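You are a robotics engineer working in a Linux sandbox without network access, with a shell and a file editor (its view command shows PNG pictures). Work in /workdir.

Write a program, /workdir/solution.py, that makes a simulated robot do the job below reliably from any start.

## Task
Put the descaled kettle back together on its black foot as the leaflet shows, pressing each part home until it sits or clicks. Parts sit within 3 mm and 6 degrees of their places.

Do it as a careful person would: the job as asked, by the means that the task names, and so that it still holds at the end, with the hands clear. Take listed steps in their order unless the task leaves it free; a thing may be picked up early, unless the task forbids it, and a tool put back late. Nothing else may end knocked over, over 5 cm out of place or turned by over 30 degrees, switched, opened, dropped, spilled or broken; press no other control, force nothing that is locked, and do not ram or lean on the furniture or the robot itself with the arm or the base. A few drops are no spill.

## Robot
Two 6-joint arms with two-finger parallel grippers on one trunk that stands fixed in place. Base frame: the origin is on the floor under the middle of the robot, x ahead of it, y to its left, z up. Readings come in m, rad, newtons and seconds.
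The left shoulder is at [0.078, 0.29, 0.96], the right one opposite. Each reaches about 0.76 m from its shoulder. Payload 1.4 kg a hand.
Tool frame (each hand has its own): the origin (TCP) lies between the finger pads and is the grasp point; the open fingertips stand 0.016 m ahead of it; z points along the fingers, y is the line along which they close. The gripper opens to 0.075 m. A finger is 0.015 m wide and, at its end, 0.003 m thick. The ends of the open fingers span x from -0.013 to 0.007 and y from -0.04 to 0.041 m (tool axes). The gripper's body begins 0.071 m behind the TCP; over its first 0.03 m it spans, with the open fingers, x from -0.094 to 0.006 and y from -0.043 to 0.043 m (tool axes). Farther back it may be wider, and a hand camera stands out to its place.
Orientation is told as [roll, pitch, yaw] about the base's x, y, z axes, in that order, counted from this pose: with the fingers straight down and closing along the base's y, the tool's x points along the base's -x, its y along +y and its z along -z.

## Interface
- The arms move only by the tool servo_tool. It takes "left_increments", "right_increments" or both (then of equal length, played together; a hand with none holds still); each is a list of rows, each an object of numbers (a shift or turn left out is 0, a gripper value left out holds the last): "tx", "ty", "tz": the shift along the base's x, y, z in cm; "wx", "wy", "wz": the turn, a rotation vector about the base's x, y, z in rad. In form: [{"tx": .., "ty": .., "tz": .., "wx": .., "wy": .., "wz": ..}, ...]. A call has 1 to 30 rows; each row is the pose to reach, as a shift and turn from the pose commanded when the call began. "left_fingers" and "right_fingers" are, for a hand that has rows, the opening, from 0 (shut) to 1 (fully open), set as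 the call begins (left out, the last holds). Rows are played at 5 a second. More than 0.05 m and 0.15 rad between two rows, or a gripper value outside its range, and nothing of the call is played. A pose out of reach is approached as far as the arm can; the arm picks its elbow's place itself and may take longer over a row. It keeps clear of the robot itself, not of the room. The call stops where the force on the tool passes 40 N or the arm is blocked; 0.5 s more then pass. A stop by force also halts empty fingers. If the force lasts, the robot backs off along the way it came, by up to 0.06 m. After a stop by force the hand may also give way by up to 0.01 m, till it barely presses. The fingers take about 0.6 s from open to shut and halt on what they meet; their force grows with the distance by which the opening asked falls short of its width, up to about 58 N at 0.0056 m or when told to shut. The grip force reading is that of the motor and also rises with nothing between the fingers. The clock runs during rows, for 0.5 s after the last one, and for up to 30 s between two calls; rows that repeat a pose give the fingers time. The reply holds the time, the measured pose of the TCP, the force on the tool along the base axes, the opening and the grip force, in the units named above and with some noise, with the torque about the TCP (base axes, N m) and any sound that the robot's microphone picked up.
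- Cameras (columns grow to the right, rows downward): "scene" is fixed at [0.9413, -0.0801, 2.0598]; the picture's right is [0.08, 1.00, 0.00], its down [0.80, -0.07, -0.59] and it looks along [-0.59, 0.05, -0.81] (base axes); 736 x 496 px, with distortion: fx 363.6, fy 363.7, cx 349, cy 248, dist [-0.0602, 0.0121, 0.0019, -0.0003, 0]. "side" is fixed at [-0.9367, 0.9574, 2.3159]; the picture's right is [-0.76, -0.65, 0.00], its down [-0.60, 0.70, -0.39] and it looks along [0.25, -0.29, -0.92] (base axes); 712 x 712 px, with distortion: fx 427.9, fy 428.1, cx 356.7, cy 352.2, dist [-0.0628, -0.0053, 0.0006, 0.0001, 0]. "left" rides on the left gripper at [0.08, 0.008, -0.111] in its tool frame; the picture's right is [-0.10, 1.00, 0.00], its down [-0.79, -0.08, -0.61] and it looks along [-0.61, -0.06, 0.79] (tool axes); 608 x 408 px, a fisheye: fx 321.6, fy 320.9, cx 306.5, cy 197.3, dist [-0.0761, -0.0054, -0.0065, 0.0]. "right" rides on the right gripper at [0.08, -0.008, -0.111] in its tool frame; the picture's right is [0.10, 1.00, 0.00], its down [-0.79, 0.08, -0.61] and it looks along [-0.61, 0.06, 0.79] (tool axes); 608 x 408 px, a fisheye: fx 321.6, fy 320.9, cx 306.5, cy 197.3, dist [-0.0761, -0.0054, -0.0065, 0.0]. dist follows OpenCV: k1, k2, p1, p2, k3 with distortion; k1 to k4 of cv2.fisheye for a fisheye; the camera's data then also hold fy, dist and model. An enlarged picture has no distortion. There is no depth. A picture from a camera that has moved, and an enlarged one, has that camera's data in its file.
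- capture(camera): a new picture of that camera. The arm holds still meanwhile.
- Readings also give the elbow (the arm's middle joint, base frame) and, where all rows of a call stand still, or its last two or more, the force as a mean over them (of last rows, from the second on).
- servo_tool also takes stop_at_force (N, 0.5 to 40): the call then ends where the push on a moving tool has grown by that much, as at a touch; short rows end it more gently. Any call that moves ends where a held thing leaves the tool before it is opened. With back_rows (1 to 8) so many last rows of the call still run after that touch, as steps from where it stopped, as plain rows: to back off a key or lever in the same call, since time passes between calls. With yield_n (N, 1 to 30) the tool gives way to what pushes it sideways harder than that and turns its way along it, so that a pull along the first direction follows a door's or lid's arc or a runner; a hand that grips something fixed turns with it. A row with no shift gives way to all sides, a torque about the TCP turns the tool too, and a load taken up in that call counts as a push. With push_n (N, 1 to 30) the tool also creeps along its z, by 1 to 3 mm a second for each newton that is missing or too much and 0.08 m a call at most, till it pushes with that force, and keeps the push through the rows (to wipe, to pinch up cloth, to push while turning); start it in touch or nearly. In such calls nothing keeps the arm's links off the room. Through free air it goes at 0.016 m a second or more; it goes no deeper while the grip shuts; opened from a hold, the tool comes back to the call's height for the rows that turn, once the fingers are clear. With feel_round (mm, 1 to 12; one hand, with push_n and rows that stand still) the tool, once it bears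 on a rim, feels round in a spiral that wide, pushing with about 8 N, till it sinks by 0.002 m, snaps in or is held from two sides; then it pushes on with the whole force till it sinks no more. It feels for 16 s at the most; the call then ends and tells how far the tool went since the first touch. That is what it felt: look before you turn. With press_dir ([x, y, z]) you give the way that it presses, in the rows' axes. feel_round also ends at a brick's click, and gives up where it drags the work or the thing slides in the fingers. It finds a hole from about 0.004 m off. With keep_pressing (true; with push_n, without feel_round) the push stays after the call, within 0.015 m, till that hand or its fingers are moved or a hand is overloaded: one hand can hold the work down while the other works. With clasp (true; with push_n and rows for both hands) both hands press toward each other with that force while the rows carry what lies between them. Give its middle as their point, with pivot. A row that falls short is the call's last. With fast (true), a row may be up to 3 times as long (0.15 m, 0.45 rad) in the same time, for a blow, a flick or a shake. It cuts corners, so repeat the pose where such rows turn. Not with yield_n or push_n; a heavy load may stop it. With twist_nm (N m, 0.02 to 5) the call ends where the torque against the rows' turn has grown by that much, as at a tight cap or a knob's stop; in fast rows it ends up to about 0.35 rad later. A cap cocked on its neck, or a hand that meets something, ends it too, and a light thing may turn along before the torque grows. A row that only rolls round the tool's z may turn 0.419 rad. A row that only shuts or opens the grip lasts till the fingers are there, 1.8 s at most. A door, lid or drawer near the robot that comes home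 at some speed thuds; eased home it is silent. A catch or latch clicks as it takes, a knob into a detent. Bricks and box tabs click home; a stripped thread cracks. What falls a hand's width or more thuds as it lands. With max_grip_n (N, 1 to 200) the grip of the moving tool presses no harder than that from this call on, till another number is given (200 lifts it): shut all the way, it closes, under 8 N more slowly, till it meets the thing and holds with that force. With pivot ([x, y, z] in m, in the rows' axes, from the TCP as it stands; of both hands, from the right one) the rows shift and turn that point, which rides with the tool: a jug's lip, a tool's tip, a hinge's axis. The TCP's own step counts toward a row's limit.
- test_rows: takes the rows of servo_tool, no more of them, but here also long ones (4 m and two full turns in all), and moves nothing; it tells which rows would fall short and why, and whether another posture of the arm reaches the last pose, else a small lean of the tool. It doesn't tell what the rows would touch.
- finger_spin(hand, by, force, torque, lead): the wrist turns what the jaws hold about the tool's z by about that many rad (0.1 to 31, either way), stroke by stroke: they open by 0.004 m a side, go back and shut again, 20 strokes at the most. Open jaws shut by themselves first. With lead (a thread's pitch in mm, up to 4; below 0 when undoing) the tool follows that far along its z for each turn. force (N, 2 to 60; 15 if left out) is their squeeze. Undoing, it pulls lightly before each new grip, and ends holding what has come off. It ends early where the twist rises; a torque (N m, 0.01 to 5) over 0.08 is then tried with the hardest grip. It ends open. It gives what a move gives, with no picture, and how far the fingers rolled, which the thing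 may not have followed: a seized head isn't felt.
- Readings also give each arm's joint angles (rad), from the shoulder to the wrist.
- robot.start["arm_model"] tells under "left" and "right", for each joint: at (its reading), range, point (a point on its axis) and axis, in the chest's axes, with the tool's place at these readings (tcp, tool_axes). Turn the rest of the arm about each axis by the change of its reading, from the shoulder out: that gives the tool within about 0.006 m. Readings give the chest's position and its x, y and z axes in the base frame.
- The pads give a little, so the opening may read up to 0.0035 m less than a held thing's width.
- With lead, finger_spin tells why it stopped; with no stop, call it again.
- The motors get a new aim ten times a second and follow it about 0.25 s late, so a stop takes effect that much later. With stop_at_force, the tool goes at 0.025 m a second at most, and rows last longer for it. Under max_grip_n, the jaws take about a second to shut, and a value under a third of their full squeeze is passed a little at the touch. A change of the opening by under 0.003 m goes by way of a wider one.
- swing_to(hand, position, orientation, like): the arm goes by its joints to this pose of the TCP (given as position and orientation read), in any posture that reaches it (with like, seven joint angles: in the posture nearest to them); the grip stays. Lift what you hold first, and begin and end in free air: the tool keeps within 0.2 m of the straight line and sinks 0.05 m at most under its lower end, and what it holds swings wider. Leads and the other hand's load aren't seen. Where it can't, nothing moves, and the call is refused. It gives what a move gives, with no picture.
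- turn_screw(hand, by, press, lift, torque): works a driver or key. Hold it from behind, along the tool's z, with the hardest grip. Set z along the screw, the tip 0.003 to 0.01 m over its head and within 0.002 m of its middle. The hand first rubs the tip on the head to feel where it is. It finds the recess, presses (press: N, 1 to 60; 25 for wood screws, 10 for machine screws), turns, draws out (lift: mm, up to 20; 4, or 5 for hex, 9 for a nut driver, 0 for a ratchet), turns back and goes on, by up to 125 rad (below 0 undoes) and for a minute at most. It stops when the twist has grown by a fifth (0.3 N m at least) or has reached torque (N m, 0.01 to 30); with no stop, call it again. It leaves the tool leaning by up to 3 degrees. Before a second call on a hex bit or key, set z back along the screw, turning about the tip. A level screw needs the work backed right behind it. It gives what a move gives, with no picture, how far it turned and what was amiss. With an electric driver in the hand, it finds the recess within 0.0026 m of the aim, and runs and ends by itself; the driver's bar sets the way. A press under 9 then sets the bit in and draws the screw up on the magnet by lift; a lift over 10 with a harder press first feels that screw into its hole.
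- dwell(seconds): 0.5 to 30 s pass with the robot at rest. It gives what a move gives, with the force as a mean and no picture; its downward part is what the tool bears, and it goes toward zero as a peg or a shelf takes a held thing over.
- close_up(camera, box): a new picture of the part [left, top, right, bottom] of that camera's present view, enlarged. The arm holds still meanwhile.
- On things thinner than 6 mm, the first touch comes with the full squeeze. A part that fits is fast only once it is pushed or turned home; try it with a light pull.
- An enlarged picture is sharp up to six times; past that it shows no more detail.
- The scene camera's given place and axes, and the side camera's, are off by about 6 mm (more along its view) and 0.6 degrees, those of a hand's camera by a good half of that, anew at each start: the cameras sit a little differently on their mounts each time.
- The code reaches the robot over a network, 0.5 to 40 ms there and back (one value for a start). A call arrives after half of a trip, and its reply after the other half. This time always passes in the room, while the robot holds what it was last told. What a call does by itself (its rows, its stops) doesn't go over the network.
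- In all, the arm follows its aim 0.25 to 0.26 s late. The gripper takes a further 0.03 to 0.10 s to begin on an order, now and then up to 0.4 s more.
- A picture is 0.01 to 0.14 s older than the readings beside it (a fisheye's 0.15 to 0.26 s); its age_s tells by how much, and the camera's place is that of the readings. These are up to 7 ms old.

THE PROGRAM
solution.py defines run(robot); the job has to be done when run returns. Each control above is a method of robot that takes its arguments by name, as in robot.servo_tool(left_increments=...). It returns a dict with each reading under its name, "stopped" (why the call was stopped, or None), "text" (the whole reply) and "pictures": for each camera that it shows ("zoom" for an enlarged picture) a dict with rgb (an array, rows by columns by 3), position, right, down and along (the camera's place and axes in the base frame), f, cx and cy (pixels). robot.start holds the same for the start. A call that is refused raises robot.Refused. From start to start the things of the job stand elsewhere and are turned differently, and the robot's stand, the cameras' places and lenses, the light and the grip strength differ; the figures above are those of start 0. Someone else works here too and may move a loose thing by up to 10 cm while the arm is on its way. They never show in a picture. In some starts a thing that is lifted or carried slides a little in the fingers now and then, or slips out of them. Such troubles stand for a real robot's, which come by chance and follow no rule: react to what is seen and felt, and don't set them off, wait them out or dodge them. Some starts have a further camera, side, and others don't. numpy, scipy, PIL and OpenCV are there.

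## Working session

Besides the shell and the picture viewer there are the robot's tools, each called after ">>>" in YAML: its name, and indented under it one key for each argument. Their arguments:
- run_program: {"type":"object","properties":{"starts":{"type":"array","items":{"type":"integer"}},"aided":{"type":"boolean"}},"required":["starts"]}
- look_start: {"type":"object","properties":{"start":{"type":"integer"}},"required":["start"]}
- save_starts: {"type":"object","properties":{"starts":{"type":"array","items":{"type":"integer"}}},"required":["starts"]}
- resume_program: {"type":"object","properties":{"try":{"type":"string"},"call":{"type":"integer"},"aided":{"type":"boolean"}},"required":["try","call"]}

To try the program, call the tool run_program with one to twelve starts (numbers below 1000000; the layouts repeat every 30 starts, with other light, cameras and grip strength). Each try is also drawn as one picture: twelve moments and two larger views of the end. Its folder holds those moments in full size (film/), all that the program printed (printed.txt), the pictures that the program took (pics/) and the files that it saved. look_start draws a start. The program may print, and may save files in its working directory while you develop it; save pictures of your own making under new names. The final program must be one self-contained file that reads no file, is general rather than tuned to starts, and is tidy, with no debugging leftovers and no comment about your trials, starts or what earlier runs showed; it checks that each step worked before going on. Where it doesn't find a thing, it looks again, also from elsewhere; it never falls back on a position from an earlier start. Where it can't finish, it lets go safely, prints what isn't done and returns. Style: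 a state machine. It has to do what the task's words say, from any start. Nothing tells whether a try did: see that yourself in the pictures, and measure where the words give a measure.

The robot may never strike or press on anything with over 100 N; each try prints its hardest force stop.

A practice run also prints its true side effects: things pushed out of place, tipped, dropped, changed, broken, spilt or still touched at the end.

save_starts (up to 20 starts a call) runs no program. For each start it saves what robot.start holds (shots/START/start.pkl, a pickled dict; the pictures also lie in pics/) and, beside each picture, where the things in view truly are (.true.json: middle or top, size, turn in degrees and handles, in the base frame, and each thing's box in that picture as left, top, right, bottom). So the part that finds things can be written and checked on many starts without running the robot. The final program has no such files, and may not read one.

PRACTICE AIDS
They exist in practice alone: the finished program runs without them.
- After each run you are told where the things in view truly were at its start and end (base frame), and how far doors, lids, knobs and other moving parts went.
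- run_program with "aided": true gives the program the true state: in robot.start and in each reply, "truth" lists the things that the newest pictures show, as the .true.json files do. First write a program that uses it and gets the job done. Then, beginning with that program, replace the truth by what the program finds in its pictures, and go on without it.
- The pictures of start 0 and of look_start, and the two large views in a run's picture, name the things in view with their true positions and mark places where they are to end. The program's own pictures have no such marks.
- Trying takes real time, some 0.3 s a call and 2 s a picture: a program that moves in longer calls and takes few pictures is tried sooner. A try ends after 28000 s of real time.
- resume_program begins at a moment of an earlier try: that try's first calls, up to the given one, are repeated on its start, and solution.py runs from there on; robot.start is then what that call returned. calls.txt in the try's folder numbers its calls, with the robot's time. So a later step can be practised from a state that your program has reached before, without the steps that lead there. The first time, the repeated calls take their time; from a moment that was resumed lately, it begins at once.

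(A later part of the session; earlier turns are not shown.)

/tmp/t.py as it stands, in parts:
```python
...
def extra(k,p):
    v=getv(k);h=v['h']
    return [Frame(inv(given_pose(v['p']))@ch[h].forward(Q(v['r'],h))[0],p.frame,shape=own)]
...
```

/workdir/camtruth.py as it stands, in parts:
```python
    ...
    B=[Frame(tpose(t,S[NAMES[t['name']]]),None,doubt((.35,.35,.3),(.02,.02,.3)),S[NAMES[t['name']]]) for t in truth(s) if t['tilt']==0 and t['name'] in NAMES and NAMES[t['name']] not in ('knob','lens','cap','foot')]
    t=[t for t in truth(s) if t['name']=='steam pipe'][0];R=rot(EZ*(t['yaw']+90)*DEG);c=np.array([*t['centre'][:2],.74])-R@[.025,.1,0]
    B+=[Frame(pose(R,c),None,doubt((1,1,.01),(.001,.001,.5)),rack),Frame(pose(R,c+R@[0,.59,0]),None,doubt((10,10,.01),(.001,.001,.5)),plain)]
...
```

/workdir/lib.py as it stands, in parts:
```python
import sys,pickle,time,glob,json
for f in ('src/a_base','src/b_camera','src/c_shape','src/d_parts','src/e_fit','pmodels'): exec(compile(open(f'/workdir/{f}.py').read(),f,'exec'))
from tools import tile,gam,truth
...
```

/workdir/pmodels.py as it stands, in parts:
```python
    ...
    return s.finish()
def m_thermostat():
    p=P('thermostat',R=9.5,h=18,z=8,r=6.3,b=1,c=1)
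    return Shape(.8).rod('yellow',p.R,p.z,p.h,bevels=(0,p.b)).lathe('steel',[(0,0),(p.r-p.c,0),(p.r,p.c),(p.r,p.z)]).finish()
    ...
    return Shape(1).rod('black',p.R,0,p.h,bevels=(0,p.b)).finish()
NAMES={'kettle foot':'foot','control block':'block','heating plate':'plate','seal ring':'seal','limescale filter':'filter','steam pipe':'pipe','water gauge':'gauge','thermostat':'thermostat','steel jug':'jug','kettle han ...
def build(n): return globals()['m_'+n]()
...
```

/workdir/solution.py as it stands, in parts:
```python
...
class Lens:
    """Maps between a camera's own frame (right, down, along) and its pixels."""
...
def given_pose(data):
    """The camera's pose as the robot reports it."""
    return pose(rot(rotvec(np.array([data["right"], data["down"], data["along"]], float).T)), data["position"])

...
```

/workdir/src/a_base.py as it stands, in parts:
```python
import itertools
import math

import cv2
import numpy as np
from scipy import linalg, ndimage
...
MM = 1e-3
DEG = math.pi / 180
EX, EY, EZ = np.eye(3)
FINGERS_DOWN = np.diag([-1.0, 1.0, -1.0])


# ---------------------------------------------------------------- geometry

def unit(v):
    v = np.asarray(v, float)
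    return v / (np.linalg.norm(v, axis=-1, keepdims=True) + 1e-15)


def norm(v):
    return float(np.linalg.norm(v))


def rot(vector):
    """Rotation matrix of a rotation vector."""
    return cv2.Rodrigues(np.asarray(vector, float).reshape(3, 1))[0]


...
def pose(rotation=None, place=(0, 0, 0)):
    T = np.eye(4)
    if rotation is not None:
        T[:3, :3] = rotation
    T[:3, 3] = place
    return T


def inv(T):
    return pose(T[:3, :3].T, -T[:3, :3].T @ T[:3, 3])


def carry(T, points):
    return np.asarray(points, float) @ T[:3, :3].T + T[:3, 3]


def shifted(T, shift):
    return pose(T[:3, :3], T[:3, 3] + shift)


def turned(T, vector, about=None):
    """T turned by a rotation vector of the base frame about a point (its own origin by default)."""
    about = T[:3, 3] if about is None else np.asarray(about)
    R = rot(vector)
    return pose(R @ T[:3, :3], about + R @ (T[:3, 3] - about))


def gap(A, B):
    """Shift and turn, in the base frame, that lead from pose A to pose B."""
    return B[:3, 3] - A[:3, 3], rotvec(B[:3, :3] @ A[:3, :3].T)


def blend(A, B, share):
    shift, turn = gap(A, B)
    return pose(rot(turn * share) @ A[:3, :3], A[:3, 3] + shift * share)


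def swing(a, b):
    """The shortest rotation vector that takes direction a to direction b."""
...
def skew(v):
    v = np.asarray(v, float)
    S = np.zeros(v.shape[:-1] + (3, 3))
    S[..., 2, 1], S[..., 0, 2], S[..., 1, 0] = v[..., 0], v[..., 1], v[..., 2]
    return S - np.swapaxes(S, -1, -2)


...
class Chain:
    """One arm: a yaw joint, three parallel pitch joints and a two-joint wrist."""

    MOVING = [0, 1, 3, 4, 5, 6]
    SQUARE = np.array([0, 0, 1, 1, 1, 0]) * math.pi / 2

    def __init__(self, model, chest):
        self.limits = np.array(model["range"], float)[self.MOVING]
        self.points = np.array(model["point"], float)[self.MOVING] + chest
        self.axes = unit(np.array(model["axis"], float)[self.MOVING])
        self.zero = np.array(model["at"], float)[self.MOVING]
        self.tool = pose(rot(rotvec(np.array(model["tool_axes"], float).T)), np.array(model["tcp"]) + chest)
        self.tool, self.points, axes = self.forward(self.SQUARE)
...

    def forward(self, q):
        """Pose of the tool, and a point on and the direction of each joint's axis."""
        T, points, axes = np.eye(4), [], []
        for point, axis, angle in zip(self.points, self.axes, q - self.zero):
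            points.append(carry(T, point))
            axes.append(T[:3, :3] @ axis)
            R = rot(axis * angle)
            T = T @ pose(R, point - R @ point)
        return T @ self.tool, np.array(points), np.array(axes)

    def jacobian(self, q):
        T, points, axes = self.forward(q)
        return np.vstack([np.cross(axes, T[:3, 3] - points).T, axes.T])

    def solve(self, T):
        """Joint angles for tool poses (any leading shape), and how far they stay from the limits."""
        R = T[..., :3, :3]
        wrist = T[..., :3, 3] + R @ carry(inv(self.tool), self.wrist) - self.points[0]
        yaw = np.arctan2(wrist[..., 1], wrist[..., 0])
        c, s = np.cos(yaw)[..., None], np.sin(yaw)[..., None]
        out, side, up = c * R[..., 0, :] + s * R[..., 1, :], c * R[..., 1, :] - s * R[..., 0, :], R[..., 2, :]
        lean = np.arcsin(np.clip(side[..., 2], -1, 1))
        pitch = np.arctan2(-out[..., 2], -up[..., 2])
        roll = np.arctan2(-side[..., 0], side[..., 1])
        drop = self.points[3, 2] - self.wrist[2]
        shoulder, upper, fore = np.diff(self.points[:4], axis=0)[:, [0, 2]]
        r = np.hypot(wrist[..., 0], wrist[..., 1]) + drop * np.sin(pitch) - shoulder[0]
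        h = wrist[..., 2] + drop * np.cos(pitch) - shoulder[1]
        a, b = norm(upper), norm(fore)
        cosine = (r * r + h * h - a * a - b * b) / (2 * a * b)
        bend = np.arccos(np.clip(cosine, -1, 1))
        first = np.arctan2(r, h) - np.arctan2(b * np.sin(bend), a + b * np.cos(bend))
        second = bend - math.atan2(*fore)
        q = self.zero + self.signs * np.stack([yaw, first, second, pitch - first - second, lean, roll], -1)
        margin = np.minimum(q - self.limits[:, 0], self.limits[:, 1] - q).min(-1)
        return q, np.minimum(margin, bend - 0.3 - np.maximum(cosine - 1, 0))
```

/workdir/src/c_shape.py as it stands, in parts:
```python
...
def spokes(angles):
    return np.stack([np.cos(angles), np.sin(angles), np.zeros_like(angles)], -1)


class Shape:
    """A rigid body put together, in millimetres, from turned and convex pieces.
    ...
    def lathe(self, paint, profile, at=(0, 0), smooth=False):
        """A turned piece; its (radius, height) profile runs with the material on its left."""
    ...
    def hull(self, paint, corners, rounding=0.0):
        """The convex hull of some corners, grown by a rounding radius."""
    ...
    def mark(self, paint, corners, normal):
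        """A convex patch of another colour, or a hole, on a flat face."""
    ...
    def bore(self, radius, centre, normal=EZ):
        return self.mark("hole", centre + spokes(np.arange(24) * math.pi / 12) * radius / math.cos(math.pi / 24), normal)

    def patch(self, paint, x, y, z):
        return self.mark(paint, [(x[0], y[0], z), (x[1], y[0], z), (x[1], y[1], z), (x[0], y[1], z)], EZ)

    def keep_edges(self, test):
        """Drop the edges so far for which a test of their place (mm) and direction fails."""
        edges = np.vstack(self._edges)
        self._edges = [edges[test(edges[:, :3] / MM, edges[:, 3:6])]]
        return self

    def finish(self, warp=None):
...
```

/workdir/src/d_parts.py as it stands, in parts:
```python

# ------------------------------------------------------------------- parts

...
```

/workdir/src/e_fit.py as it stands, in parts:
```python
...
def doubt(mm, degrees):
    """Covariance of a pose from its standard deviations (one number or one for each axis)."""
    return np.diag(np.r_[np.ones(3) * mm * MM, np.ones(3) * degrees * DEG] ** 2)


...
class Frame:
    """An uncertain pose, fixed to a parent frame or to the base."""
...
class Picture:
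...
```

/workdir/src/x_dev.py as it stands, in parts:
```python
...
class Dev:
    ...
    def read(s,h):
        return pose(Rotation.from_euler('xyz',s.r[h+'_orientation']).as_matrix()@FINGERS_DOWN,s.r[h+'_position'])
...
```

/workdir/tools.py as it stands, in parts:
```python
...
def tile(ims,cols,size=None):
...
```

View /tmp/a.png

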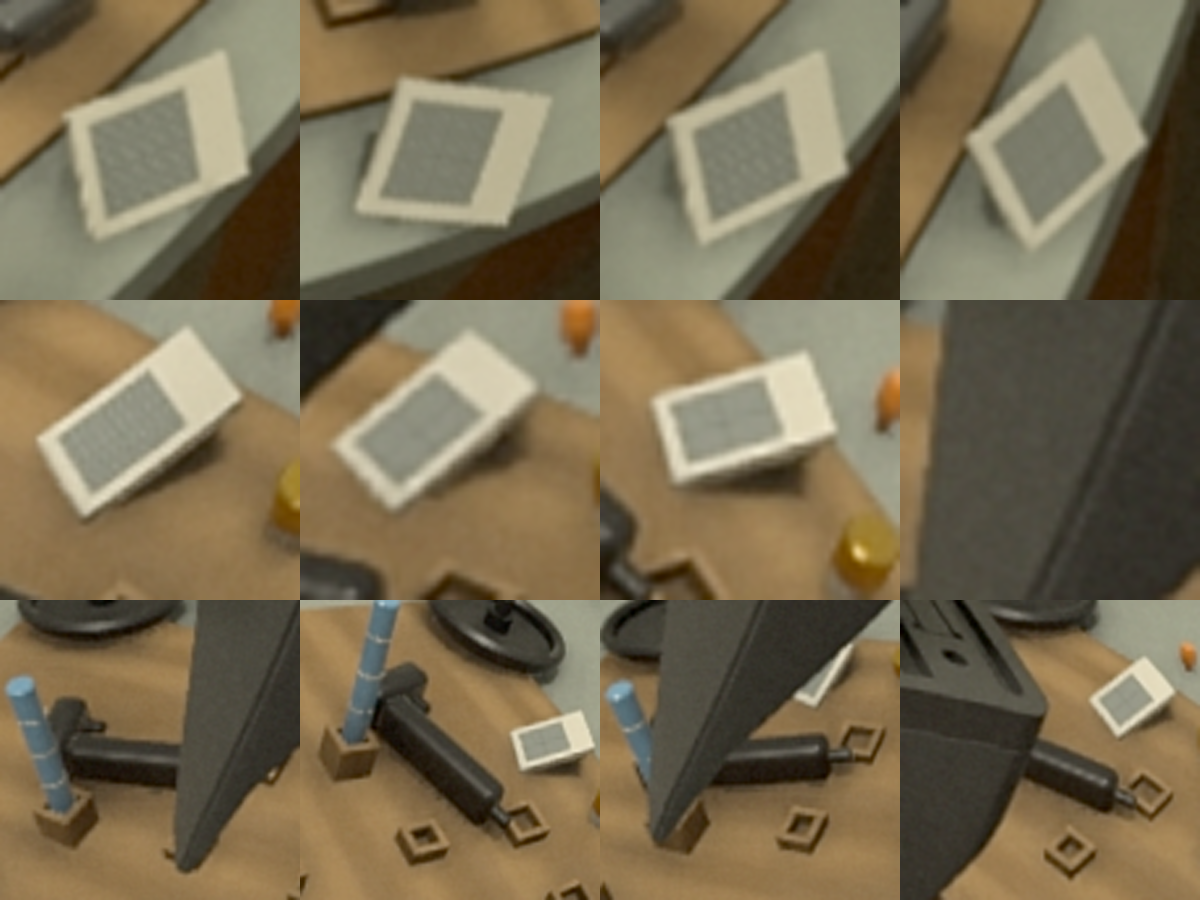

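```bash
cd /workdir && python3 - <<'E'
import re
s=open('src/a_base.py').read()
old=s[s.index("    def forward(self, q):"):s.index("    def solve(self, T):")]
new='''    def forward(self, q):
        """Pose of the tool, and a point on and the direction of each joint's axis (q of any leading shape)."""
        angles = (q - self.zero)[..., None, None]
        K = skew(self.axes)
        steps = np.tile(np.eye(4), angles.shape)
        steps[..., :3, :3] += np.sin(angles) * K + (1 - np.cos(angles)) * (K @ K)
        steps[..., :3, 3] = self.points - (steps[..., :3, :3] @ self.points[..., None])[..., 0]
        for joint in range(1, 6):
            steps[..., joint, :, :] = steps[..., joint - 1, :, :] @ steps[..., joint, :, :]
        points = (steps[..., :3, :3] @ self.points[..., None])[..., 0] + steps[..., :3, 3]
        return steps[..., 5, :, :] @ self.tool, points, (steps[..., :3, :3] @ self.axes[..., None])[..., 0]

    def jacobian(self, q, point=None):
        """How the tool's point (the TCP by default) shifts and the tool turns with each joint."""
        T, points, axes = self.forward(q)
        return np.vstack([np.cross(axes, (T[:3, 3] if point is None else point) - points).T, axes.T])

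    def sag_torques(self, q):
        """About what the arm's own weight puts on each joint, in N m."""
        T, points, axes = self.forward(q)
        centres = np.array([points[0], (points[1] + points[2]) / 2, (points[2] + points[3]) / 2,
                            (points[3] + points[4]) / 2, points[5], carry(T, (-0.04, 0, -0.09))])
        moments = np.cross(centres - points[:, None], -9.81 * np.outer(self.MASSES, EZ))
        return np.triu((moments * axes[:, None]).sum(2)).sum(1)

'''
s=s.replace(old,new).replace("    SQUARE = np","    MASSES = (0, 1.3, 1.0, 0.45, 0.4, 0.65)\n    SQUARE = np")
s=s.replace('''def shifted(T, shift):
    return pose(T[:3, :3], T[:3, 3] + shift)
''','''def carry_each(poses, points):
    """The same points carried by each of many poses."""
    return points @ np.swapaxes(poses[..., :3, :3], -1, -2) + poses[..., None, :3, 3]


def shifted(T, shift):
    T = T.copy()
    T[..., :3, 3] += shift
    return T


def upright(x=0.0, y=0.0, z=0.0, yaw=0.0):
    return pose(rot(EZ * yaw), (x, y, z))


def heading(T):
    return math.atan2(T[1, 0], T[0, 0])
''')
s=s.replace("import itertools\nimport math\n","import itertools\nimport math\nfrom collections import Counter, namedtuple\nfrom enum import Enum, auto\n")
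open('src/a_base.py','w').write(s)
s=open('src/d_parts.py').read()
s=s.replace("# ------------------------------------------------------------------- parts","# ----------------------------------------------------------------- colours")
open('src/d_paint.py','w').write(s)
E
rm src/d_parts.py; sed -i 's#src/d_parts#src/d_paint#' lib.py
cat > src/f_parts.py <<'E'


# ------------------------------------------------------------------- parts
# Each part is drawn as it sits in the kettle: z up from its lowest point, x toward the handle.

def foot_shape():
    shape = Shape(2).lathe("black", [(0, 0), (57.5, 0), (57.5, 36), (54.7, 36), (54.7, 44.5), (54.2, 46.2), (53.2, 46.2),
                                     (52.5, 36), (48, 36), (48, 10.5)])
    shape.mark("any", spokes(np.arange(72) * math.pi / 36) * 47.9 + EZ * 10.5, EZ).lathe("any", [(48, 10.5), (0, 10.5)])
    for side in (-1, 1):
        shape.lathe("any", [(3, 10.5), (3, 22.5), (1.8, 24.5), (0, 24.5)], (0, side * 31))
        shape.hull("black", [(x, side * y, z) for x in (62, 88) for y, z in ((8.7, 36), (16, 36), (16, 50), (11.5, 50), (8.7, 45))])
    return shape.box("black", (52, 100.5), (-16, 16), (0, 36), 3).finish()


def block_shape():
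    shape = Shape(1.2).box("grey", (-15, 15), (-39, 39), (0, 14))
    for side in (-1, 1):
        shape.bore(3.5, (0, side * 31, 14)).bore(8, (0, side * 14, 14)).bore(4.5, (0, side * 31, 0), -EZ)
        shape.patch("yellow", (side * 11.3, side * 13.8), (-20, 20), 14.3)
    return shape.finish()


def thermostat_shape():
    return Shape(0.8).rod("yellow", 9.5, 8, 18, bevels=(0, 1)).lathe("steel", [(0, 0), (6.5, 0), (7.5, 1.5), (7.5, 8)]).finish()


def plate_shape():
    coil = spokes(np.arange(13) * math.pi / 6)[:, :2] * 3.5 + (29, 6.5)
    shape = Shape(2).rod("steel", 51.5, 0, 3).lathe("copper", coil, smooth=True)
    shape.step = 1.2
    return shape.lathe("steel", [(9, 3), (9, 25), (8, 26), (0, 26)]).finish()


def seal_shape():
    return Shape(1.6).lathe("red", [(46.5, 0), (51.5, 0), (51.5, 16.7), (50.7, 18), (46.5, 18), (46.5, 0)]).finish()


def jug_shape():
    def spout(points):
        x, y, z = points.T / MM
        bulge = np.exp(-(np.arctan2(y, -x) / 0.42) ** 2) * np.clip((z - 95) / 30, 0, 1) ** 2
        return points * (1 + np.outer((np.abs(np.hypot(x, y) - 56.5) < 2) * bulge * 4 / 57, (1, 1, 0)))

    shape = Shape(2).lathe("steel", [(55.5, 0), (57, 0), (57, 125), (55.5, 125), (55.5, 0)])
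    shape.step = 1.4
    shape.box("black", (56, 102), (-7.7, 7.7), (0, 15), 2.5).bore(4.3, (95, 0, 15))
    shape.box("black", (56, 80), (-10, 10), (88, 103), 2.5).bore(4.3, (71, 0, 103))
    shape.rod("black", 10, 14, 44, (0, -70)).bore(7.9, (0, -70, 44))
    shape.rod("black", 9, 40, 70, (38, 0)).bore(6.85, (38, 0, 70))
    shape.box("black", (-49.3, -38.7), (-13.2, 13.2), (61.5, 68))
    for side in (-1, 1):
        shape.box("black", (-49.3, -38.7), (side * 13.2, side * 26), (61.5, 98))
        shape.patch("hole", (-46.7, -41.3), (side * 13.2, side * 17.8), 98)
    return shape.finish(spout)


def pipe_shape():
    return Shape(1).rod("cream", 5.5, 0, 70, bevels=(1, 1)).bore(3.5, (0, 0, 70)).finish()


def filter_shape():
    shape = Shape(1).box("cream", (-2, 2), (-17, 17), (0, 50)).box("cream", (2, 18), (-2, 2), (38, 50))
    for side in (-1, 1):
        shape.mark("grey", [(side * 2, y, z) for y, z in ((-13, 5), (13, 5), (13, 35), (-13, 35))], side * EX)
    return shape.finish()


def gauge_shape():
    return Shape(1).rod("blue", 6.5, 0, 96, bevels=(1, 1)).finish()


def handle_shape():
    shape = Shape(1.4).box("black", (-9, 9), (-11.5, 11.5), (12, 106), 5).box("black", (-33, 13), (-14, 14), (100, 119), 4)
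    for x, z in ((0, 0), (-24, 90)):
        shape.lathe("black", [(0, z), (2.8, z), (3.8, z + 1.5), (3.8, z + 12)], (x, 0))
    return shape.patch("hole", (-16.5, -3.5), (-5.5, 5.5), 119).finish()


def switch_shape():
    shape = Shape(0.9).box("slate", (-21, 21), (-12, 12), (9, 21), 2.5).box("slate", (-6, 6), (-5, 5), (0, 9))
    return shape.bore(3.5, (-13, 0, 21)).patch("hole", (4.5, 13.5), (-4.5, 4.5), 21).finish()


def cap_shape():
    return Shape(0.7).box("red", (-11, 11), (-9.5, 9.5), (7, 16.5), 2).box("red", (-4, 4), (-4, 4), (0, 7)).finish()


def lens_shape():
    return Shape(0.6).lathe("orange", [(0, 0), (2.3, 0), (3, 1), (3, 7), (6, 7), (6, 16), (4, 18.5), (0, 18.5)]).finish()


def lid_shape():
    shape = Shape(2).lathe("black", [(0, 0), (53.4, 0), (54.7, 8), (59.5, 8), (59.5, 11.5), (55, 12), (49, 12), (49, 4), (11, 4)])
    shape.step = 1.2
    return shape.lathe("black", [(11, 4), (11, 16), (7, 16), (7, 28.8), (5.8, 30), (0, 30)]).finish()


def knob_shape():
    return Shape(1).rod("black", 15.8, 0, 21, bevels=(0, 1)).finish()


# The parts come on two boards. One has holders: x, y, half length, half width and height.
BOARD = (160, 135, 8)
HOLDERS = {"cap": (-125, 95, 8.5, 8.5, 7), "lens": (-125, 25, 7.7, 7.7, 7), "near thermostat": (-125, -40, 12, 12, 7),
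           "far thermostat": (-65, -40, 12, 12, 7), "switch": (-60, 25, 9.5, 10.5, 8), "filter": (-50, 100, 21.5, 6.5, 14),
           "pipe": (25, 100, 10, 10, 18), "gauge": (5, 40, 11, 11, 20), "handle": (110, 77, 16, 13.5, 36)}


def board_shape(holders=()):
    length, width, top = BOARD
    shape = Shape(5).box("wood", (-length, length), (-width, width), (0, top))
    shape.step = 1.6
    for x, y, a, b, height in holders:
        shape.box("wood", (x - a, x + a), (y - b, y + b), (top, top + height))
        shape.patch("hole", (x - a + 4, x + a - 4), (y - b + 4, y + b - 4), top + height)
    return shape.finish()


Pinch = namedtuple("Pinch", "point axis width penalty", defaults=[0.0])
Grasp = namedtuple("Grasp", "tool width penalty")


class Kind:
    """What is known of a sort of part.

    turns: how many turns about its z look alike; entry: mm from first touch to its seat;
    pinches: where it can be held; spots: where it can be pressed; drops: mm above its seat
    at which it may be let go to slide home; paint: the colour that gives it away.
    """

    ROUND = 24
    PADS = (((0, 11), 0.5), ((-1, 7), 0.1), ((-2, 2), 0.0), ((-6, 7), 0.8))

    def __init__(self, shape, paint, turns, entry, pinches, spots, drops=(0,), steepest=180, pads=PADS):
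        self.shape, self.paint, self.turns, self.entry = shape, paint, turns, entry * MM
        self.spots, self.drops = np.array(spots, float) * MM, np.array(drops) * MM
        self.spins = np.array([upright(yaw=2 * math.pi * k / turns) for k in range(turns)])
        self.grasps = [grasp for pinch in pinches for grasp in self._grasps(pinch, steepest, pads)]
        self.tools = np.array([grasp.tool for grasp in self.grasps])
        self.rests = self._rests()

    def _grasps(self, pinch, steepest, pads):
        for side in (1, -1)[:1 if self.turns > 1 and not any(pinch.point[:2]) and not pinch.axis[2] else 2]:
            for lean in range(-170, 190, 10):
                y = side * pinch.axis
                z = rot(y * lean * DEG) @ (EX if pinch.axis[2] else -EZ)
                R = np.array([np.cross(y, z), y, z]).T
                for (across, ahead), penalty in pads if abs(lean) <= steepest else ():
                    yield Grasp(pose(R, (pinch.point - R @ (across, 0, ahead)) * MM), pinch.width * MM, pinch.penalty + penalty)

    def _rests(self):
        """The ways it can lie on a level top at z = 0, standing first and then the steadiest."""
        shape = self.shape
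        points = np.vstack([shape.skin, shape.core + shape.facing * shape.rounding[:, None]])
        centre = shape.skin.mean(0)
        planes = ConvexHull(points - centre).equations
        planes = planes[np.argsort(-planes[:, 3])]
        downs = []
        for down, height in zip(planes[:, :3], -planes[:, 3]):
            if all((self.spins[:, :3, :3] @ other @ down).max() < 0.95 for other in downs):
                if (planes[:, :3] @ down * height + planes[:, 3]).max() < 1e-6:
                    downs.append(down)
        rotations = [rot(swing(down, -EZ)) for down in sorted(downs, key=lambda down: down[2] > -0.99)]
        return [pose(R, -np.r_[(R @ shape.middle)[:2], (points @ R[2]).min()]) for R in rotations]


def make_kinds():
    def circle(radius, z):
        return spokes((np.arange(6) + 0.5) * math.pi / 3) * radius + EZ * z

    round_, deep = Kind.ROUND, (((-2, 2), 0.0),)
    return {
        "foot": Kind(foot_shape(), "black", 1, 0,
                     [Pinch(out * 52.7 + EZ * 31, out, 9.5) for out in spokes(np.arange(45, 330, 15) * DEG)],
                     [], steepest=50, pads=(((-1, 9), 0.0),)),
        "block": Kind(block_shape(), "grey", 2, 14,
                      [Pinch((0, y, 8), EX, 30, abs(y) / 12) for y in (0, 12, 24)] + [Pinch((5, 0, 7), EZ, 14, 1)], [(0, 0, 14)]),
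        "thermostat": Kind(thermostat_shape(), "yellow", round_, 8, [Pinch((0, 0, 14), EX, 19)], [(0, 0, 18)]),
        "plate": Kind(plate_shape(), "copper", round_, 10, [Pinch((0, 0, 18), EX, 18)], [(0, 0, 26)], steepest=60),
        "seal": Kind(seal_shape(), "red", round_, 7, [Pinch((49, 0, 14), EX, 5)], circle(49, 18), steepest=50),
        "jug": Kind(jug_shape(), "steel", 1, 14,
                    [Pinch(out * 56.2 + EZ * 116, out, 1.5) for out in spokes(np.r_[45:136:15, -135:-44:15] * DEG)],
                    circle(56.2, 125), steepest=50, pads=deep),
        "pipe": Kind(pipe_shape(), "cream", round_, 26,
                     [Pinch((0, 0, 65), EX, 11), Pinch((0, 0, 50), EX, 11, 0.5), Pinch((0, 0, 25), EX, 11, 0.5)],
                     [(0, 0, 70)], drops=(0, 8, 15)),
        "filter": Kind(filter_shape(), "cream", 1, 30,
                       [Pinch((0, 0, 45), EY, 34), Pinch((0, 0, 25), EY, 34, 0.5), Pinch((11, 0, 45), EY, 4, 0.5),
                        Pinch((0, 10, 25), EZ, 50, 1), Pinch((0, -10, 25), EZ, 50, 1),
                        Pinch((0, 12, 15), EX, 4, 1), Pinch((0, -12, 15), EX, 4, 1)], [(3, 0, 50)], drops=(0, 10, 18)),
        "gauge": Kind(gauge_shape(), "blue", round_, 26,
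                      [Pinch((0, 0, 88), EX, 13), Pinch((0, 0, 70), EX, 13, 0.5), Pinch((0, 0, 40), EX, 13, 0.5)], [(0, 0, 96)]),
        "handle": Kind(handle_shape(), "black", 1, 12,
                       [Pinch((0, 0, z), axis, width, 0.3) for z in (35, 55, 75) for axis, width in ((EX, 18), (EY, 23))]
                       + [Pinch((-10, 0, 110), EY, 28), Pinch((-10, 0, 110), EX, 46, 0.3)], [(-20, 0, 119)]),
        "switch": Kind(switch_shape(), "slate", 1, 9, [Pinch((0, 0, 16), EY, 24), Pinch((0, 0, 16), EX, 42, 0.4)], [(-2, 0, 21)]),
        "cap": Kind(cap_shape(), "red", 2, 7, [Pinch((0, 0, 13), EY, 19), Pinch((0, 0, 13), EX, 22)], [(0, 0, 17)]),
        "lens": Kind(lens_shape(), "orange", round_, 7, [Pinch((0, 0, 13.5), EX, 12)], [(0, 0, 18.5)]),
        "lid": Kind(lid_shape(), "black", round_, 8, [Pinch((0, 0, 23), EX, 14), Pinch((0, 0, 11), EX, 22, 0.3)],
                    [(0, 0, 30)], steepest=60),
        "knob": Kind(knob_shape(), "black", round_, 14, [Pinch((0, 0, 11), EX, 32)], [(0, 0, 21)]),
    }


# The leaflet's steps: part, its kind, the part that it sits on, and where on that one (mm).
LEAFLET = [
    ("foot", "foot", None, None),
    ("control block", "block", "foot", (0, 0, 10.5)),
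    ("first thermostat", "thermostat", "control block", (0, 14, 6)),
    ("second thermostat", "thermostat", "control block", (0, -14, 6)),
    ("heating plate", "plate", "foot", (0, 0, 36)),
    ("seal ring", "seal", "foot", (0, 0, 39)),
    ("jug", "jug", "foot", (0, 0, 36)),
    ("steam pipe", "pipe", "jug", (38, 0, 44)),
    ("limescale filter", "filter", "jug", (-44, 0, 68)),
    ("water gauge", "gauge", "jug", (0, -70, 18)),
    ("handle", "handle", "jug", (95, 0, 3)),
    ("switch block", "switch", "handle", (-10, 0, 110)),
    ("rocker cap", "cap", "switch block", (9, 0, 14)),
    ("pilot lens", "lens", "switch block", (-13, 0, 14)),
    ("lid", "lid", "jug", (0, 0, 117)),
    ("knob", "knob", "lid", (0, 0, 16)),
]

# Cross-sections of a finger in the tool frame: z, its back (x), and its inner and outer face (y from the jaw).
FINGER = np.array([(16, -5.2, -0.9, 2.2), (-9.4, -27.7, -0.1, 6.1), (-48.6, -62.8, 2.1, 22.2)])
FINGER_FRONT = 7


def finger_shape(side):
    sections = [[(x, side * y, min(z, 15.4)) for x in (FINGER_FRONT - 0.6, back + 0.6) for y in (inner + 0.6, outer - 0.6)]
                for z, back, inner, outer in FINGER]
    shape = Shape(1.2).hull("black", sections[0] + sections[1], 0.6).hull("black", sections[1] + sections[2], 0.6)
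    shape.step = 6
    shape.box("black", (-90, FINGER_FRONT), (side * 2.1, side * 24), (-68, -50))
    return shape.keep_edges(lambda p, t: (p[:, 2] > 15) | ((np.abs(t[:, 2]) > 0.3) & (p[:, 2] > -48) & (p[:, 0] > -45))).finish()


def palm_shape():
    shape = Shape(4).box("black", (-88, -1), (-43, 43), (-86, -68)).rod("black", 28.5, -230, -86, (-44, 0))
    return shape.keep_edges(lambda p, t: (np.abs(t[:, 2]) > 0.3) & (np.abs(p[:, 2] + 128) < 13)).finish()
E
cat > /tmp/b.py <<'E'
exec(open('/workdir/lib.py').read());exec(open('src/f_parts.py').read())
t=time.time();K=make_kinds();print(time.time()-t)
for n,k in K.items(): print(n,len(k.shape.skin),len(k.grasps),[(-T[2,:3]).round(2).tolist() for T in k.rests])
c=ch['right'];print(c.points,c.tool[:3,3])
for p in (0,20,40,60):print(p,c.solve(pose(rot(-EZ*.5)@rot(-EY*p*DEG)@FINGERS_DOWN,(.2,-.37,1.1))))
E
python3 /tmp/b.py
```

```text
0.5003142356872559
foot 6969 418 [[-0.0, -0.0, -1.0], [-0.03, -0.0, 1.0], [0.44, 0.9, -0.0], [0.44, -0.9, -0.0], [-1.0, -0.05, -0.0], [-0.95, 0.04, 0.31], [1.0, -0.0, -0.0]]
block 2694 1008 [[-0.0, -0.0, -1.0], [0.0, -0.0, 1.0], [-1.0, -0.0, -0.0], [-0.0, -1.0, -0.0]]
thermostat 1239 144 [[-0.0, -0.0, -1.0], [0.0, -0.0, 1.0], [-0.19, -0.98, -0.0], [-0.96, 0.04, -0.29]]
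plate 2927 52 [[-0.0, -0.0, -1.0], [0.0, -0.0, 1.0], [-0.23, -0.4, 0.88]]
seal 2519 88 [[-0.0, -0.0, -1.0], [0.0, -0.0, 1.0], [0.98, 0.19, -0.0]]
jug 13514 308 [[-0.0, -0.0, -1.0], [-0.74, -0.67, -0.0], [0.5, 0.86, -0.0], [0.62, -0.78, 0.1], [-0.32, 0.95, -0.0], [-0.75, 0.66, -0.0], [-0.98, 0.19, -0.03], [0.0, -0.0, 1.0], [-0.04, -0.96, 0.27], [0.39, -0.63, -0.67], [0.7, 0.18, 0.69], [0.97, -0.0, 0.24]]
pipe 1189 432 [[-0.0, -0.0, -1.0], [-0.55, 0.83, -0.0], [0.0, -0.0, 1.0]]
filter 2468 2016 [[-0.0, -0.0, -1.0], [-1.0, -0.0, -0.0], [0.92, -0.0, -0.39], [0.68, 0.73, -0.0], [0.68, -0.73, -0.0], [-0.0, -1.0, -0.0], [-0.0, 1.0, -0.0], [0.0, -0.0, 1.0]]
gauge 1903 432 [[-0.0, -0.0, -1.0], [0.9, 0.44, -0.0], [0.0, -0.0, 1.0]]
handle 2086 2304 [[-0.0, -1.0, -0.03], [-0.0, 1.0, -0.03], [1.0, -0.0, -0.05], [-0.96, -0.0, -0.27], [0.0, -0.0, 1.0]]
switch 1792 576 [[-0.0, -0.0, -1.0], [0.0, -0.0, 1.0], [-0.0, 0.84, -0.54], [-0.0, -0.84, -0.54], [-0.0, 1.0, -0.0], [-0.0, -1.0, -0.0], [-0.56, -0.0, -0.83], [0.56, -0.0, -0.83], [1.0, -0.0, -0.0], [-1.0, -0.0, -0.0]]
cap 1374 288 [[-0.0, -0.0, -1.0], [0.0, -0.0, 1.0], [-0.0, 0.84, -0.54], [-0.76, -0.0, -0.65], [-0.52, 0.52, -0.68], [-0.52, -0.52, -0.68]]
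lens 957 144 [[-0.0, -0.0, -1.0], [-0.5, -0.87, -0.0], [0.0, -0.0, 1.0]]
lid 3898 104 [[-0.0, -0.0, -1.0], [0.0, -0.0, 1.0], [0.33, -0.0, 0.95]]
knob 1653 144 [[-0.0, -0.0, -1.0], [0.0, -0.0, 1.0], [0.42, 0.91, -0.0]]
[[ 0.06 -0.3   0.92]
 [ 0.08 -0.3   0.96]
 [ 0.08 -0.3   1.22]
 [ 0.32 -0.3   1.28]
 [ 0.36 -0.3   1.21]
 [ 0.32 -0.3   1.17]] [ 0.28 -0.3   1.04]
0 (array([-0.47, -0.16,  1.47,  1.82,  1.57,  0.03]), np.float64(-0.28882854206463615))
20 (array([-0.46, -0.44,  1.65,  1.58,  1.58,  0.04]), np.float64(-0.04449901399346157))
40 (array([-0.43, -0.75,  1.88,  1.32,  1.62,  0.05]), np.float64(0.21967491971055142))
60 (array([-0.33, -1.08,  2.13,  1.05,  1.71,  0.08]), np.float64(0.45994479554400747))
```

```bash
cd /workdir && python3 - <<'E'
s=open('src/a_base.py').read()
s=s.replace("    def solve(self, T):","    def solve(self, T, offsets=0.0):").replace("pitch - first - second, lean, roll], -1)\n","pitch - first - second, lean, roll], -1) - offsets\n")
s=s.replace('''FINGERS_DOWN = np.diag([-1.0, 1.0, -1.0])
''','''FINGERS_DOWN = np.diag([-1.0, 1.0, -1.0])
TABLE_TOP = 0.74
WIDEST = 0.075


class Setback(Exception):
    """A step did not go as meant: the job has to look again and plan anew."""
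''')
open('src/a_base.py','w').write(s)
E
cat > src/g_arm.py <<'E'


# -------------------------------------------------------------------- arms

def finger_balls():
    """Spheres (x, y, z, radius) that fill one finger; the ones farther back are padded."""
    balls, z = [], 14.5
    while z > -66:
        back, inner, outer = (np.interp(-z, -FINGER[:, 0], FINGER[:, k]) for k in (1, 2, 3))
        radius = (outer - max(inner, -0.4)) / 2
        back = min(back, -7) if z > -48 else -90
        for x in np.linspace(back + radius, FINGER_FRONT - radius, round((FINGER_FRONT - back) / radius / 1.8)):
            balls.append((x, outer - radius, z, radius + max(0, -z - 10) * 0.06))
        z -= 1.5 * radius
    return np.array(balls) * MM


FINGER_BALLS = finger_balls()
PALM_BALLS = np.array([(x, y, -77, 19) for x in (-77, -55, -33, -11) for y in (-32, -11, 11, 32)]
                      + [(-44, 0, z, 38) for z in (-105, -135, -165, -200)]
                      + [(80, 0, -114, 25), (55, 0, -105, 14), (35, 0, -100, 14), (10, 0, -95, 16)]) * MM


def hand_balls(width):
    finger = FINGER_BALLS + (0, width / 2, 0, 0)
    return np.vstack([finger, finger * (1, -1, 1, 1), PALM_BALLS])


class Arm:
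    """One arm: where it truly is, and how to move it despite friction and play.

    Joint angles are the true ones unless they are called read.
    """

    # How far off the arm's base (shift, turn) and its joints' zeros may be.
    DOUBTS = np.r_[np.array([8, 5, 5]) * MM, np.array([0.2, 0.9, 0.1, 0.4, 0.5, 0.6, 2.2, 1.6, 2.2]) * DEG]
    FLEX = np.array([0, 0.045, 0.07, 0.16, 0, 0]) * DEG
    PLAY = 0.16 * DEG
    FRICTION = np.array([3, 11, 5, 2.5, 5, 6]) * 1e-3
    STIFFNESS = np.array([80, 80, 80, 10, 10, 10.0])

    def __init__(self, robot, name):
        self.robot, self.name = robot, name
        self.side = 1 if name == "left" else -1
        start = robot.start
        self.chain = Chain(start["arm_model"][name], np.array(start["chest position"]))
        self.errors = np.zeros(len(self.DOUBTS))
        self.aim = self._read_pose(start)
        self.lens, self.white = Lens(start["pictures"][name]), None
        self.flange = Frame(np.eye(4))
        self.tool = Frame(np.eye(4), self.flange, doubt(1.5, 0.3))
        self.camera = Frame(inv(self.aim) @ given_pose(start["pictures"][name]), self.tool, doubt(3.5, 0.25))
        self.fingers = [Frame(np.eye(4), self.tool, shape=finger_shape(side)) for side in (1, -1)]
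        self.hand = self.fingers + [Frame(np.eye(4), self.tool, shape=palm_shape())]
        self.read_joints = np.array(start[name + "_joint angles"])[Chain.MOVING]
        self.trail, self.bias, self.friction = np.zeros(6), np.zeros(6), self.FRICTION.copy()
        self.held = None
        self.note(start)

    def _read_pose(self, reply):
        turn = Rotation.from_euler("xyz", reply[self.name + "_orientation"]).as_matrix()
        return pose(turn @ FINGERS_DOWN, reply[self.name + "_position"])

    def base(self, errors):
        return shifted(turned(np.eye(4), errors[3:6], self.chain.points[0]), errors[:3])

    def give(self, q, trail):
        """How far flex and play take each joint beyond its reading."""
        torques = self.chain.sag_torques(q)
        load = np.tanh(torques / 0.1)
        return self.FLEX * torques + self.PLAY * (load + (1 - np.abs(load)) * trail)

    def pose_with(self, joints, errors):
        """The tool's pose for joint angles that lack only the errors of their zeros."""
        return self.base(errors) @ self.chain.forward(joints + errors[6:])[0]

    def pose_at(self, q):
        return self.pose_with(q - self.errors[6:], self.errors)

    def solve(self, T):
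        q, margin = self.chain.solve(inv(self.base(self.errors)) @ T, self.errors[6:])
        return q + self.errors[6:], margin

    def within_limits(self, q):
        return np.clip(q, *(self.chain.limits + self.errors[6:, None] + (0.03, -0.03)).T)

    def note(self, reply):
        """Take in the readings of a reply."""
        joints = np.array(reply[self.name + "_joint angles"])[Chain.MOVING]
        step = joints - self.read_joints
        self.trail = np.clip(self.trail - step / self.PLAY, -1, 1)
        self.reply, self.read_joints = reply, joints
        self.q = joints + self.errors[6:] + self.give(joints, self.trail)
        self.flange.local = self.pose_at(self.q)
        self.tool.local = blend(np.eye(4), self.tool.local, math.exp(-(norm(step) / 1.5) ** 2))
        self.width = reply[self.name + "_gripper_width"]
        self.force = np.array(reply[self.name + "_contact_force"])
        for finger, side in zip(self.fingers, (1, -1)):
            finger.local = upright(y=side * self.width / 2)

    def balls(self, q, extra):
        """Centres and radii of spheres about the arm's links and of extra ones that ride with the tool."""
        T, points, _ = self.chain.forward(q)
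        base = self.base(self.errors)
        shares = np.array([(0, 2, 1, 0, 0, 0), (0, 1, 2, 0, 0, 0), (0, 0, 3, 0, 0, 0), (0, 0, 2.25, 0.75, 0, 0),
                           (0, 0, 1.5, 1.5, 0, 0), (0, 0, 0.75, 2.25, 0, 0), (0, 0, 0, 3, 0, 0), (0, 0, 0, 0, 0, 3)]) / 3
        centres = np.concatenate([carry_each(base @ T, extra[:, :3]), carry(base, shares @ points)], -2)
        return centres, np.r_[extra[:, 3], 0.06, 0.06, 0.06, 0.07, 0.065, 0.06, 0.05, 0.075]

    def _play(self, aims, width=None, **options):
        """Send commanded poses as rows."""
        if width is not None:
            options[self.name + "_fingers"] = float(np.clip(width / WIDEST, 0, 1))
        for first in range(0, len(aims), 30):
            steps = [gap(self.aim, aim) for aim in aims[first:first + 30]]
            rows = [dict(zip(("tx", "ty", "tz", "wx", "wy", "wz"), np.r_[shift * 100, turn].round(5).tolist())) for shift, turn in steps]
            reply = self.robot.servo_tool(**{self.name + "_increments": rows}, **options)
            self.note(reply)
            self.aim = self._read_pose(reply) if reply["stopped"] else aims[first + len(rows) - 1]
            if reply["stopped"]:
                raise Setback(f"the {self.name} arm was stopped: {reply['stopped']}")

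    def follow(self, path, width=None, free=True):
        """Go through joint angles, leading each joint by its friction; in free air, learn from what is left."""
        aims, way, trail = [], np.zeros(6), self.trail
        for before, q in zip([self.q, *path], path):
            way = np.clip(way + (q - before) / 8e-4, -1, 1)
            trail = np.where(np.abs(way) > 0.6, -np.sign(way), trail)
            read = q - self.errors[6:] - self.give(q, trail)
            aims.append(self.chain.forward(read + self.bias + way * self.friction)[0])
        shift, turn = gap(self.aim, aims[0])
        count = math.ceil(max(norm(shift) / 0.045, norm(turn) / 0.14))
        self._play([blend(self.aim, aims[0], k / count) for k in range(1, count)] + aims + aims[-1:] * 2, width)
        if free:
            left = np.where((np.abs(way) > 0.9) | (np.abs(read - self.read_joints) > 4e-3), read - self.read_joints, 0)
            self.bias = self.bias + left * np.where(np.abs(left) > self.FRICTION, 0.8, 0.45)
            self.friction = np.clip(self.friction + 0.15 * np.clip(left * way, -4e-3, 4e-3), 0.5 * self.FRICTION, 1.6 * self.FRICTION)

    def glide(self, T, step=0.01, width=None, free=True):
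        """Move the tool along a straight line, by about a step a row."""
        start, end = self.flange.T, T @ inv(self.tool.local)
        shift, turn = gap(start, end)
        count = max(2, math.ceil(max(norm(shift), 0.2 * norm(turn)) / step))
        path, margins = self.solve(np.array([blend(start, end, k / count) for k in range(1, count + 1)]))
        if margins[-1] < -0.15:
            raise Setback(f"the {self.name} arm cannot reach that far")
        self.follow(self.within_limits(path), width, free)

    def sweep(self, corners, width=None):
        """Move by the joints through some postures, easing in and out of each."""
        path, pace = [], 0.024 if self.held else 0.032
        for start, end in zip([self.q, *corners], corners):
            poses = self.pose_at(np.linspace(start, end, 9))
            length = 8 * max(max(norm(shift), 0.33 * norm(turn)) for shift, turn in map(gap, poses, poses[1:]))
            speeds = np.r_[0.3, 0.7, np.ones(max(0, math.ceil(length / pace) - 2)), 0.7, 0.3]
            path += list(start + np.outer(np.cumsum(speeds) / speeds.sum(), end - start))
        self.follow(path, width)

    def set_fingers(self, width, **options):
        self._play([self.aim] * 2, width, **options)

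    def picture(self, points=None):
        """A new picture from the hand: the whole view, or enlarged about some points."""
        if points is None:
            return Picture(self.robot.capture(camera=self.name)["pictures"][self.name], self.camera, self.white)
        pixels = np.clip(self.lens.pixels(carry(inv(self.camera.T), points)), 0, self.lens.size - 1)
        half = np.clip(np.ptp(pixels, axis=0).max() / 2, 50, self.lens.size[1] / 2 - 2)
        middle = np.clip((pixels.min(0) + pixels.max(0)) / 2, half, self.lens.size - 1 - half)
        box = [int(value) for value in (*(middle - half), *(middle + half))]
        return Picture(self.robot.close_up(camera=self.name, box=box)["pictures"]["zoom"], self.camera, self.white)

    def posture(self, x, y, z, yaw=0, pitch=0, lean=0):
        """Joint angles for a tool pose told for the left arm, mirrored for the right (angles in degrees)."""
        place = np.array([x, self.side * y, z])
        out = unit((place - self.chain.points[0]) * (1, 1, 0))
        turn = rot(np.cross(out, EZ) * pitch * DEG) @ rot(out * self.side * lean * DEG) @ rot(EZ * self.side * yaw * DEG)
        return self.within_limits(self.solve(pose(turn @ FINGERS_DOWN, place))[0])

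    @property
    def parked(self):
        return self.posture(0.2, 0.36, 1.08, 23, 40)
E
cat > /tmp/e.py <<'E'

import pickle
def mosaic(robot,camera):
    data=robot.start["pictures"][camera];lens,T=Lens(data),given_pose(data)
    zone=np.array(list(itertools.product(np.linspace(0.17,0.77,16),np.linspace(-0.7,0.66,35),(TABLE_TOP,TABLE_TOP+0.1))))
    pixels=np.clip(lens.pixels(carry(inv(T),zone)),0,lens.size-1)
    zoom=min(6,1.4/MM*norm(T[:3,3]-zone.mean(0))/lens.focal[0]);size=lens.size/zoom
    cells=np.unique(((pixels-pixels.min(0))//(size-8)),axis=0);tiles=[]
    for cell in cells:
        low=np.clip(pixels.min(0)+cell*(size-8)-4,0,lens.size-1-size)
        tiles.append(robot.close_up(camera=camera,box=[int(v) for v in (*low,*(low+size))])["pictures"]["zoom"])
    return tiles
TOUR=[(0.30,0.28,0.98,0,0,0),(0.34,0.38,0.94,-45,0,-15),(0.46,0.38,0.93,-85,20,0),(0.58,0.25,0.93,-90,35,0),(0.48,0.12,0.93,60,25,0),(0.34,0.10,0.93,45,0,15),(0.28,0.14,0.94,-20,-8,0)]
def run(robot):
    arms=[Arm(robot,n) for n in ('left','right')];D={'start':robot.start,'views':[],'fingers':[]}
    def raw(a,p): return dict(arm=a.name,reply={k:v for k,v in a.reply.items() if k!='pictures'},trail=a.trail,data=p)
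    for a in arms: a.sweep([a.parked])
    D['tiles']=mosaic(robot,'scene');E=[]
    for a in arms:
        for i,t in enumerate(TOUR):
            q=a.posture(*t);a.sweep([q],width=WIDEST);E.append(a.q-q)
            D['views'].append(raw(a,robot.capture(camera=a.name)['pictures'][a.name]))
        for w in (0.07,0.012):
            a.set_fingers(w);D['fingers'].append(raw(a,robot.close_up(camera=a.name,box=[170,0,440,190])['pictures']['zoom']))
        a.sweep([a.parked])
    pickle.dump(D,open('survey.pkl','wb'))
    print(len(D['tiles']),(np.std(E,0)*1e3).round(1))
E
cat src/[a-g]_*.py /tmp/e.py > solution.py; python3 -c "
import pickle,numpy as np
exec(open('solution.py').read())
class R: start=pickle.load(open('shots/0/start.pkl','rb'))
a=Arm(R,'right');np.set_printoptions(precision=2,suppress=True)
print(len(FINGER_BALLS))
for t in TOUR:
    q=a.posture(*t);C=a.pose_at(q)@a.camera.local;print(q,a.pose_at(q)[:3,3],C[:3,3]+C[:3,2]*(.74-C[2,3])/C[2,2],a.solve(a.pose_at(q))[1].round(2))
"
```

```text
75
[0.07 0.05 1.78 1.32 1.57 0.07] [ 0.3  -0.28  0.98] [ 0.49 -0.26  0.74] 0.22
[-0.3   0.16  1.79  1.19  1.31 -1.08] [ 0.34 -0.38  0.94] [ 0.49 -0.16  0.74] 0.34
[-0.07  0.23  1.83  0.73  1.61 -1.56] [ 0.46 -0.38  0.93] [ 0.52 -0.24  0.74] 0.5
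[ 0.2   0.5   1.56  0.47  1.63 -1.39] [ 0.58 -0.25  0.93] [ 0.69 -0.05  0.74] 0.67
[0.29 0.38 1.66 0.67 1.52 1.35] [ 0.48 -0.12  0.93] [ 0.67 -0.23  0.74] 0.71
[0.62 0.31 1.64 1.19 1.83 1.41] [ 0.34 -0.1   0.93] [ 0.53 -0.27  0.74] 0.34
[0.59 0.3  1.67 1.31 1.58 0.24] [ 0.28 -0.14  0.94] [ 0.39 -0.09  0.74] 0.23
```

```bash
cd /workdir && sed -i 's/(0.58,0.25,0.93,-90,35,0),(0.48,0.12,0.93,60,25,0)/(0.55,0.32,0.93,-108,32,0),(0.46,0.14,0.93,85,18,0)/; s/(0.30,0.28,0.98,0,0,0)/(0.27,0.30,0.98,0,4,0)/' /tmp/e.py && cat src/[a-g]_*.py /tmp/e.py > solution.py
```

```text
(no output)
```

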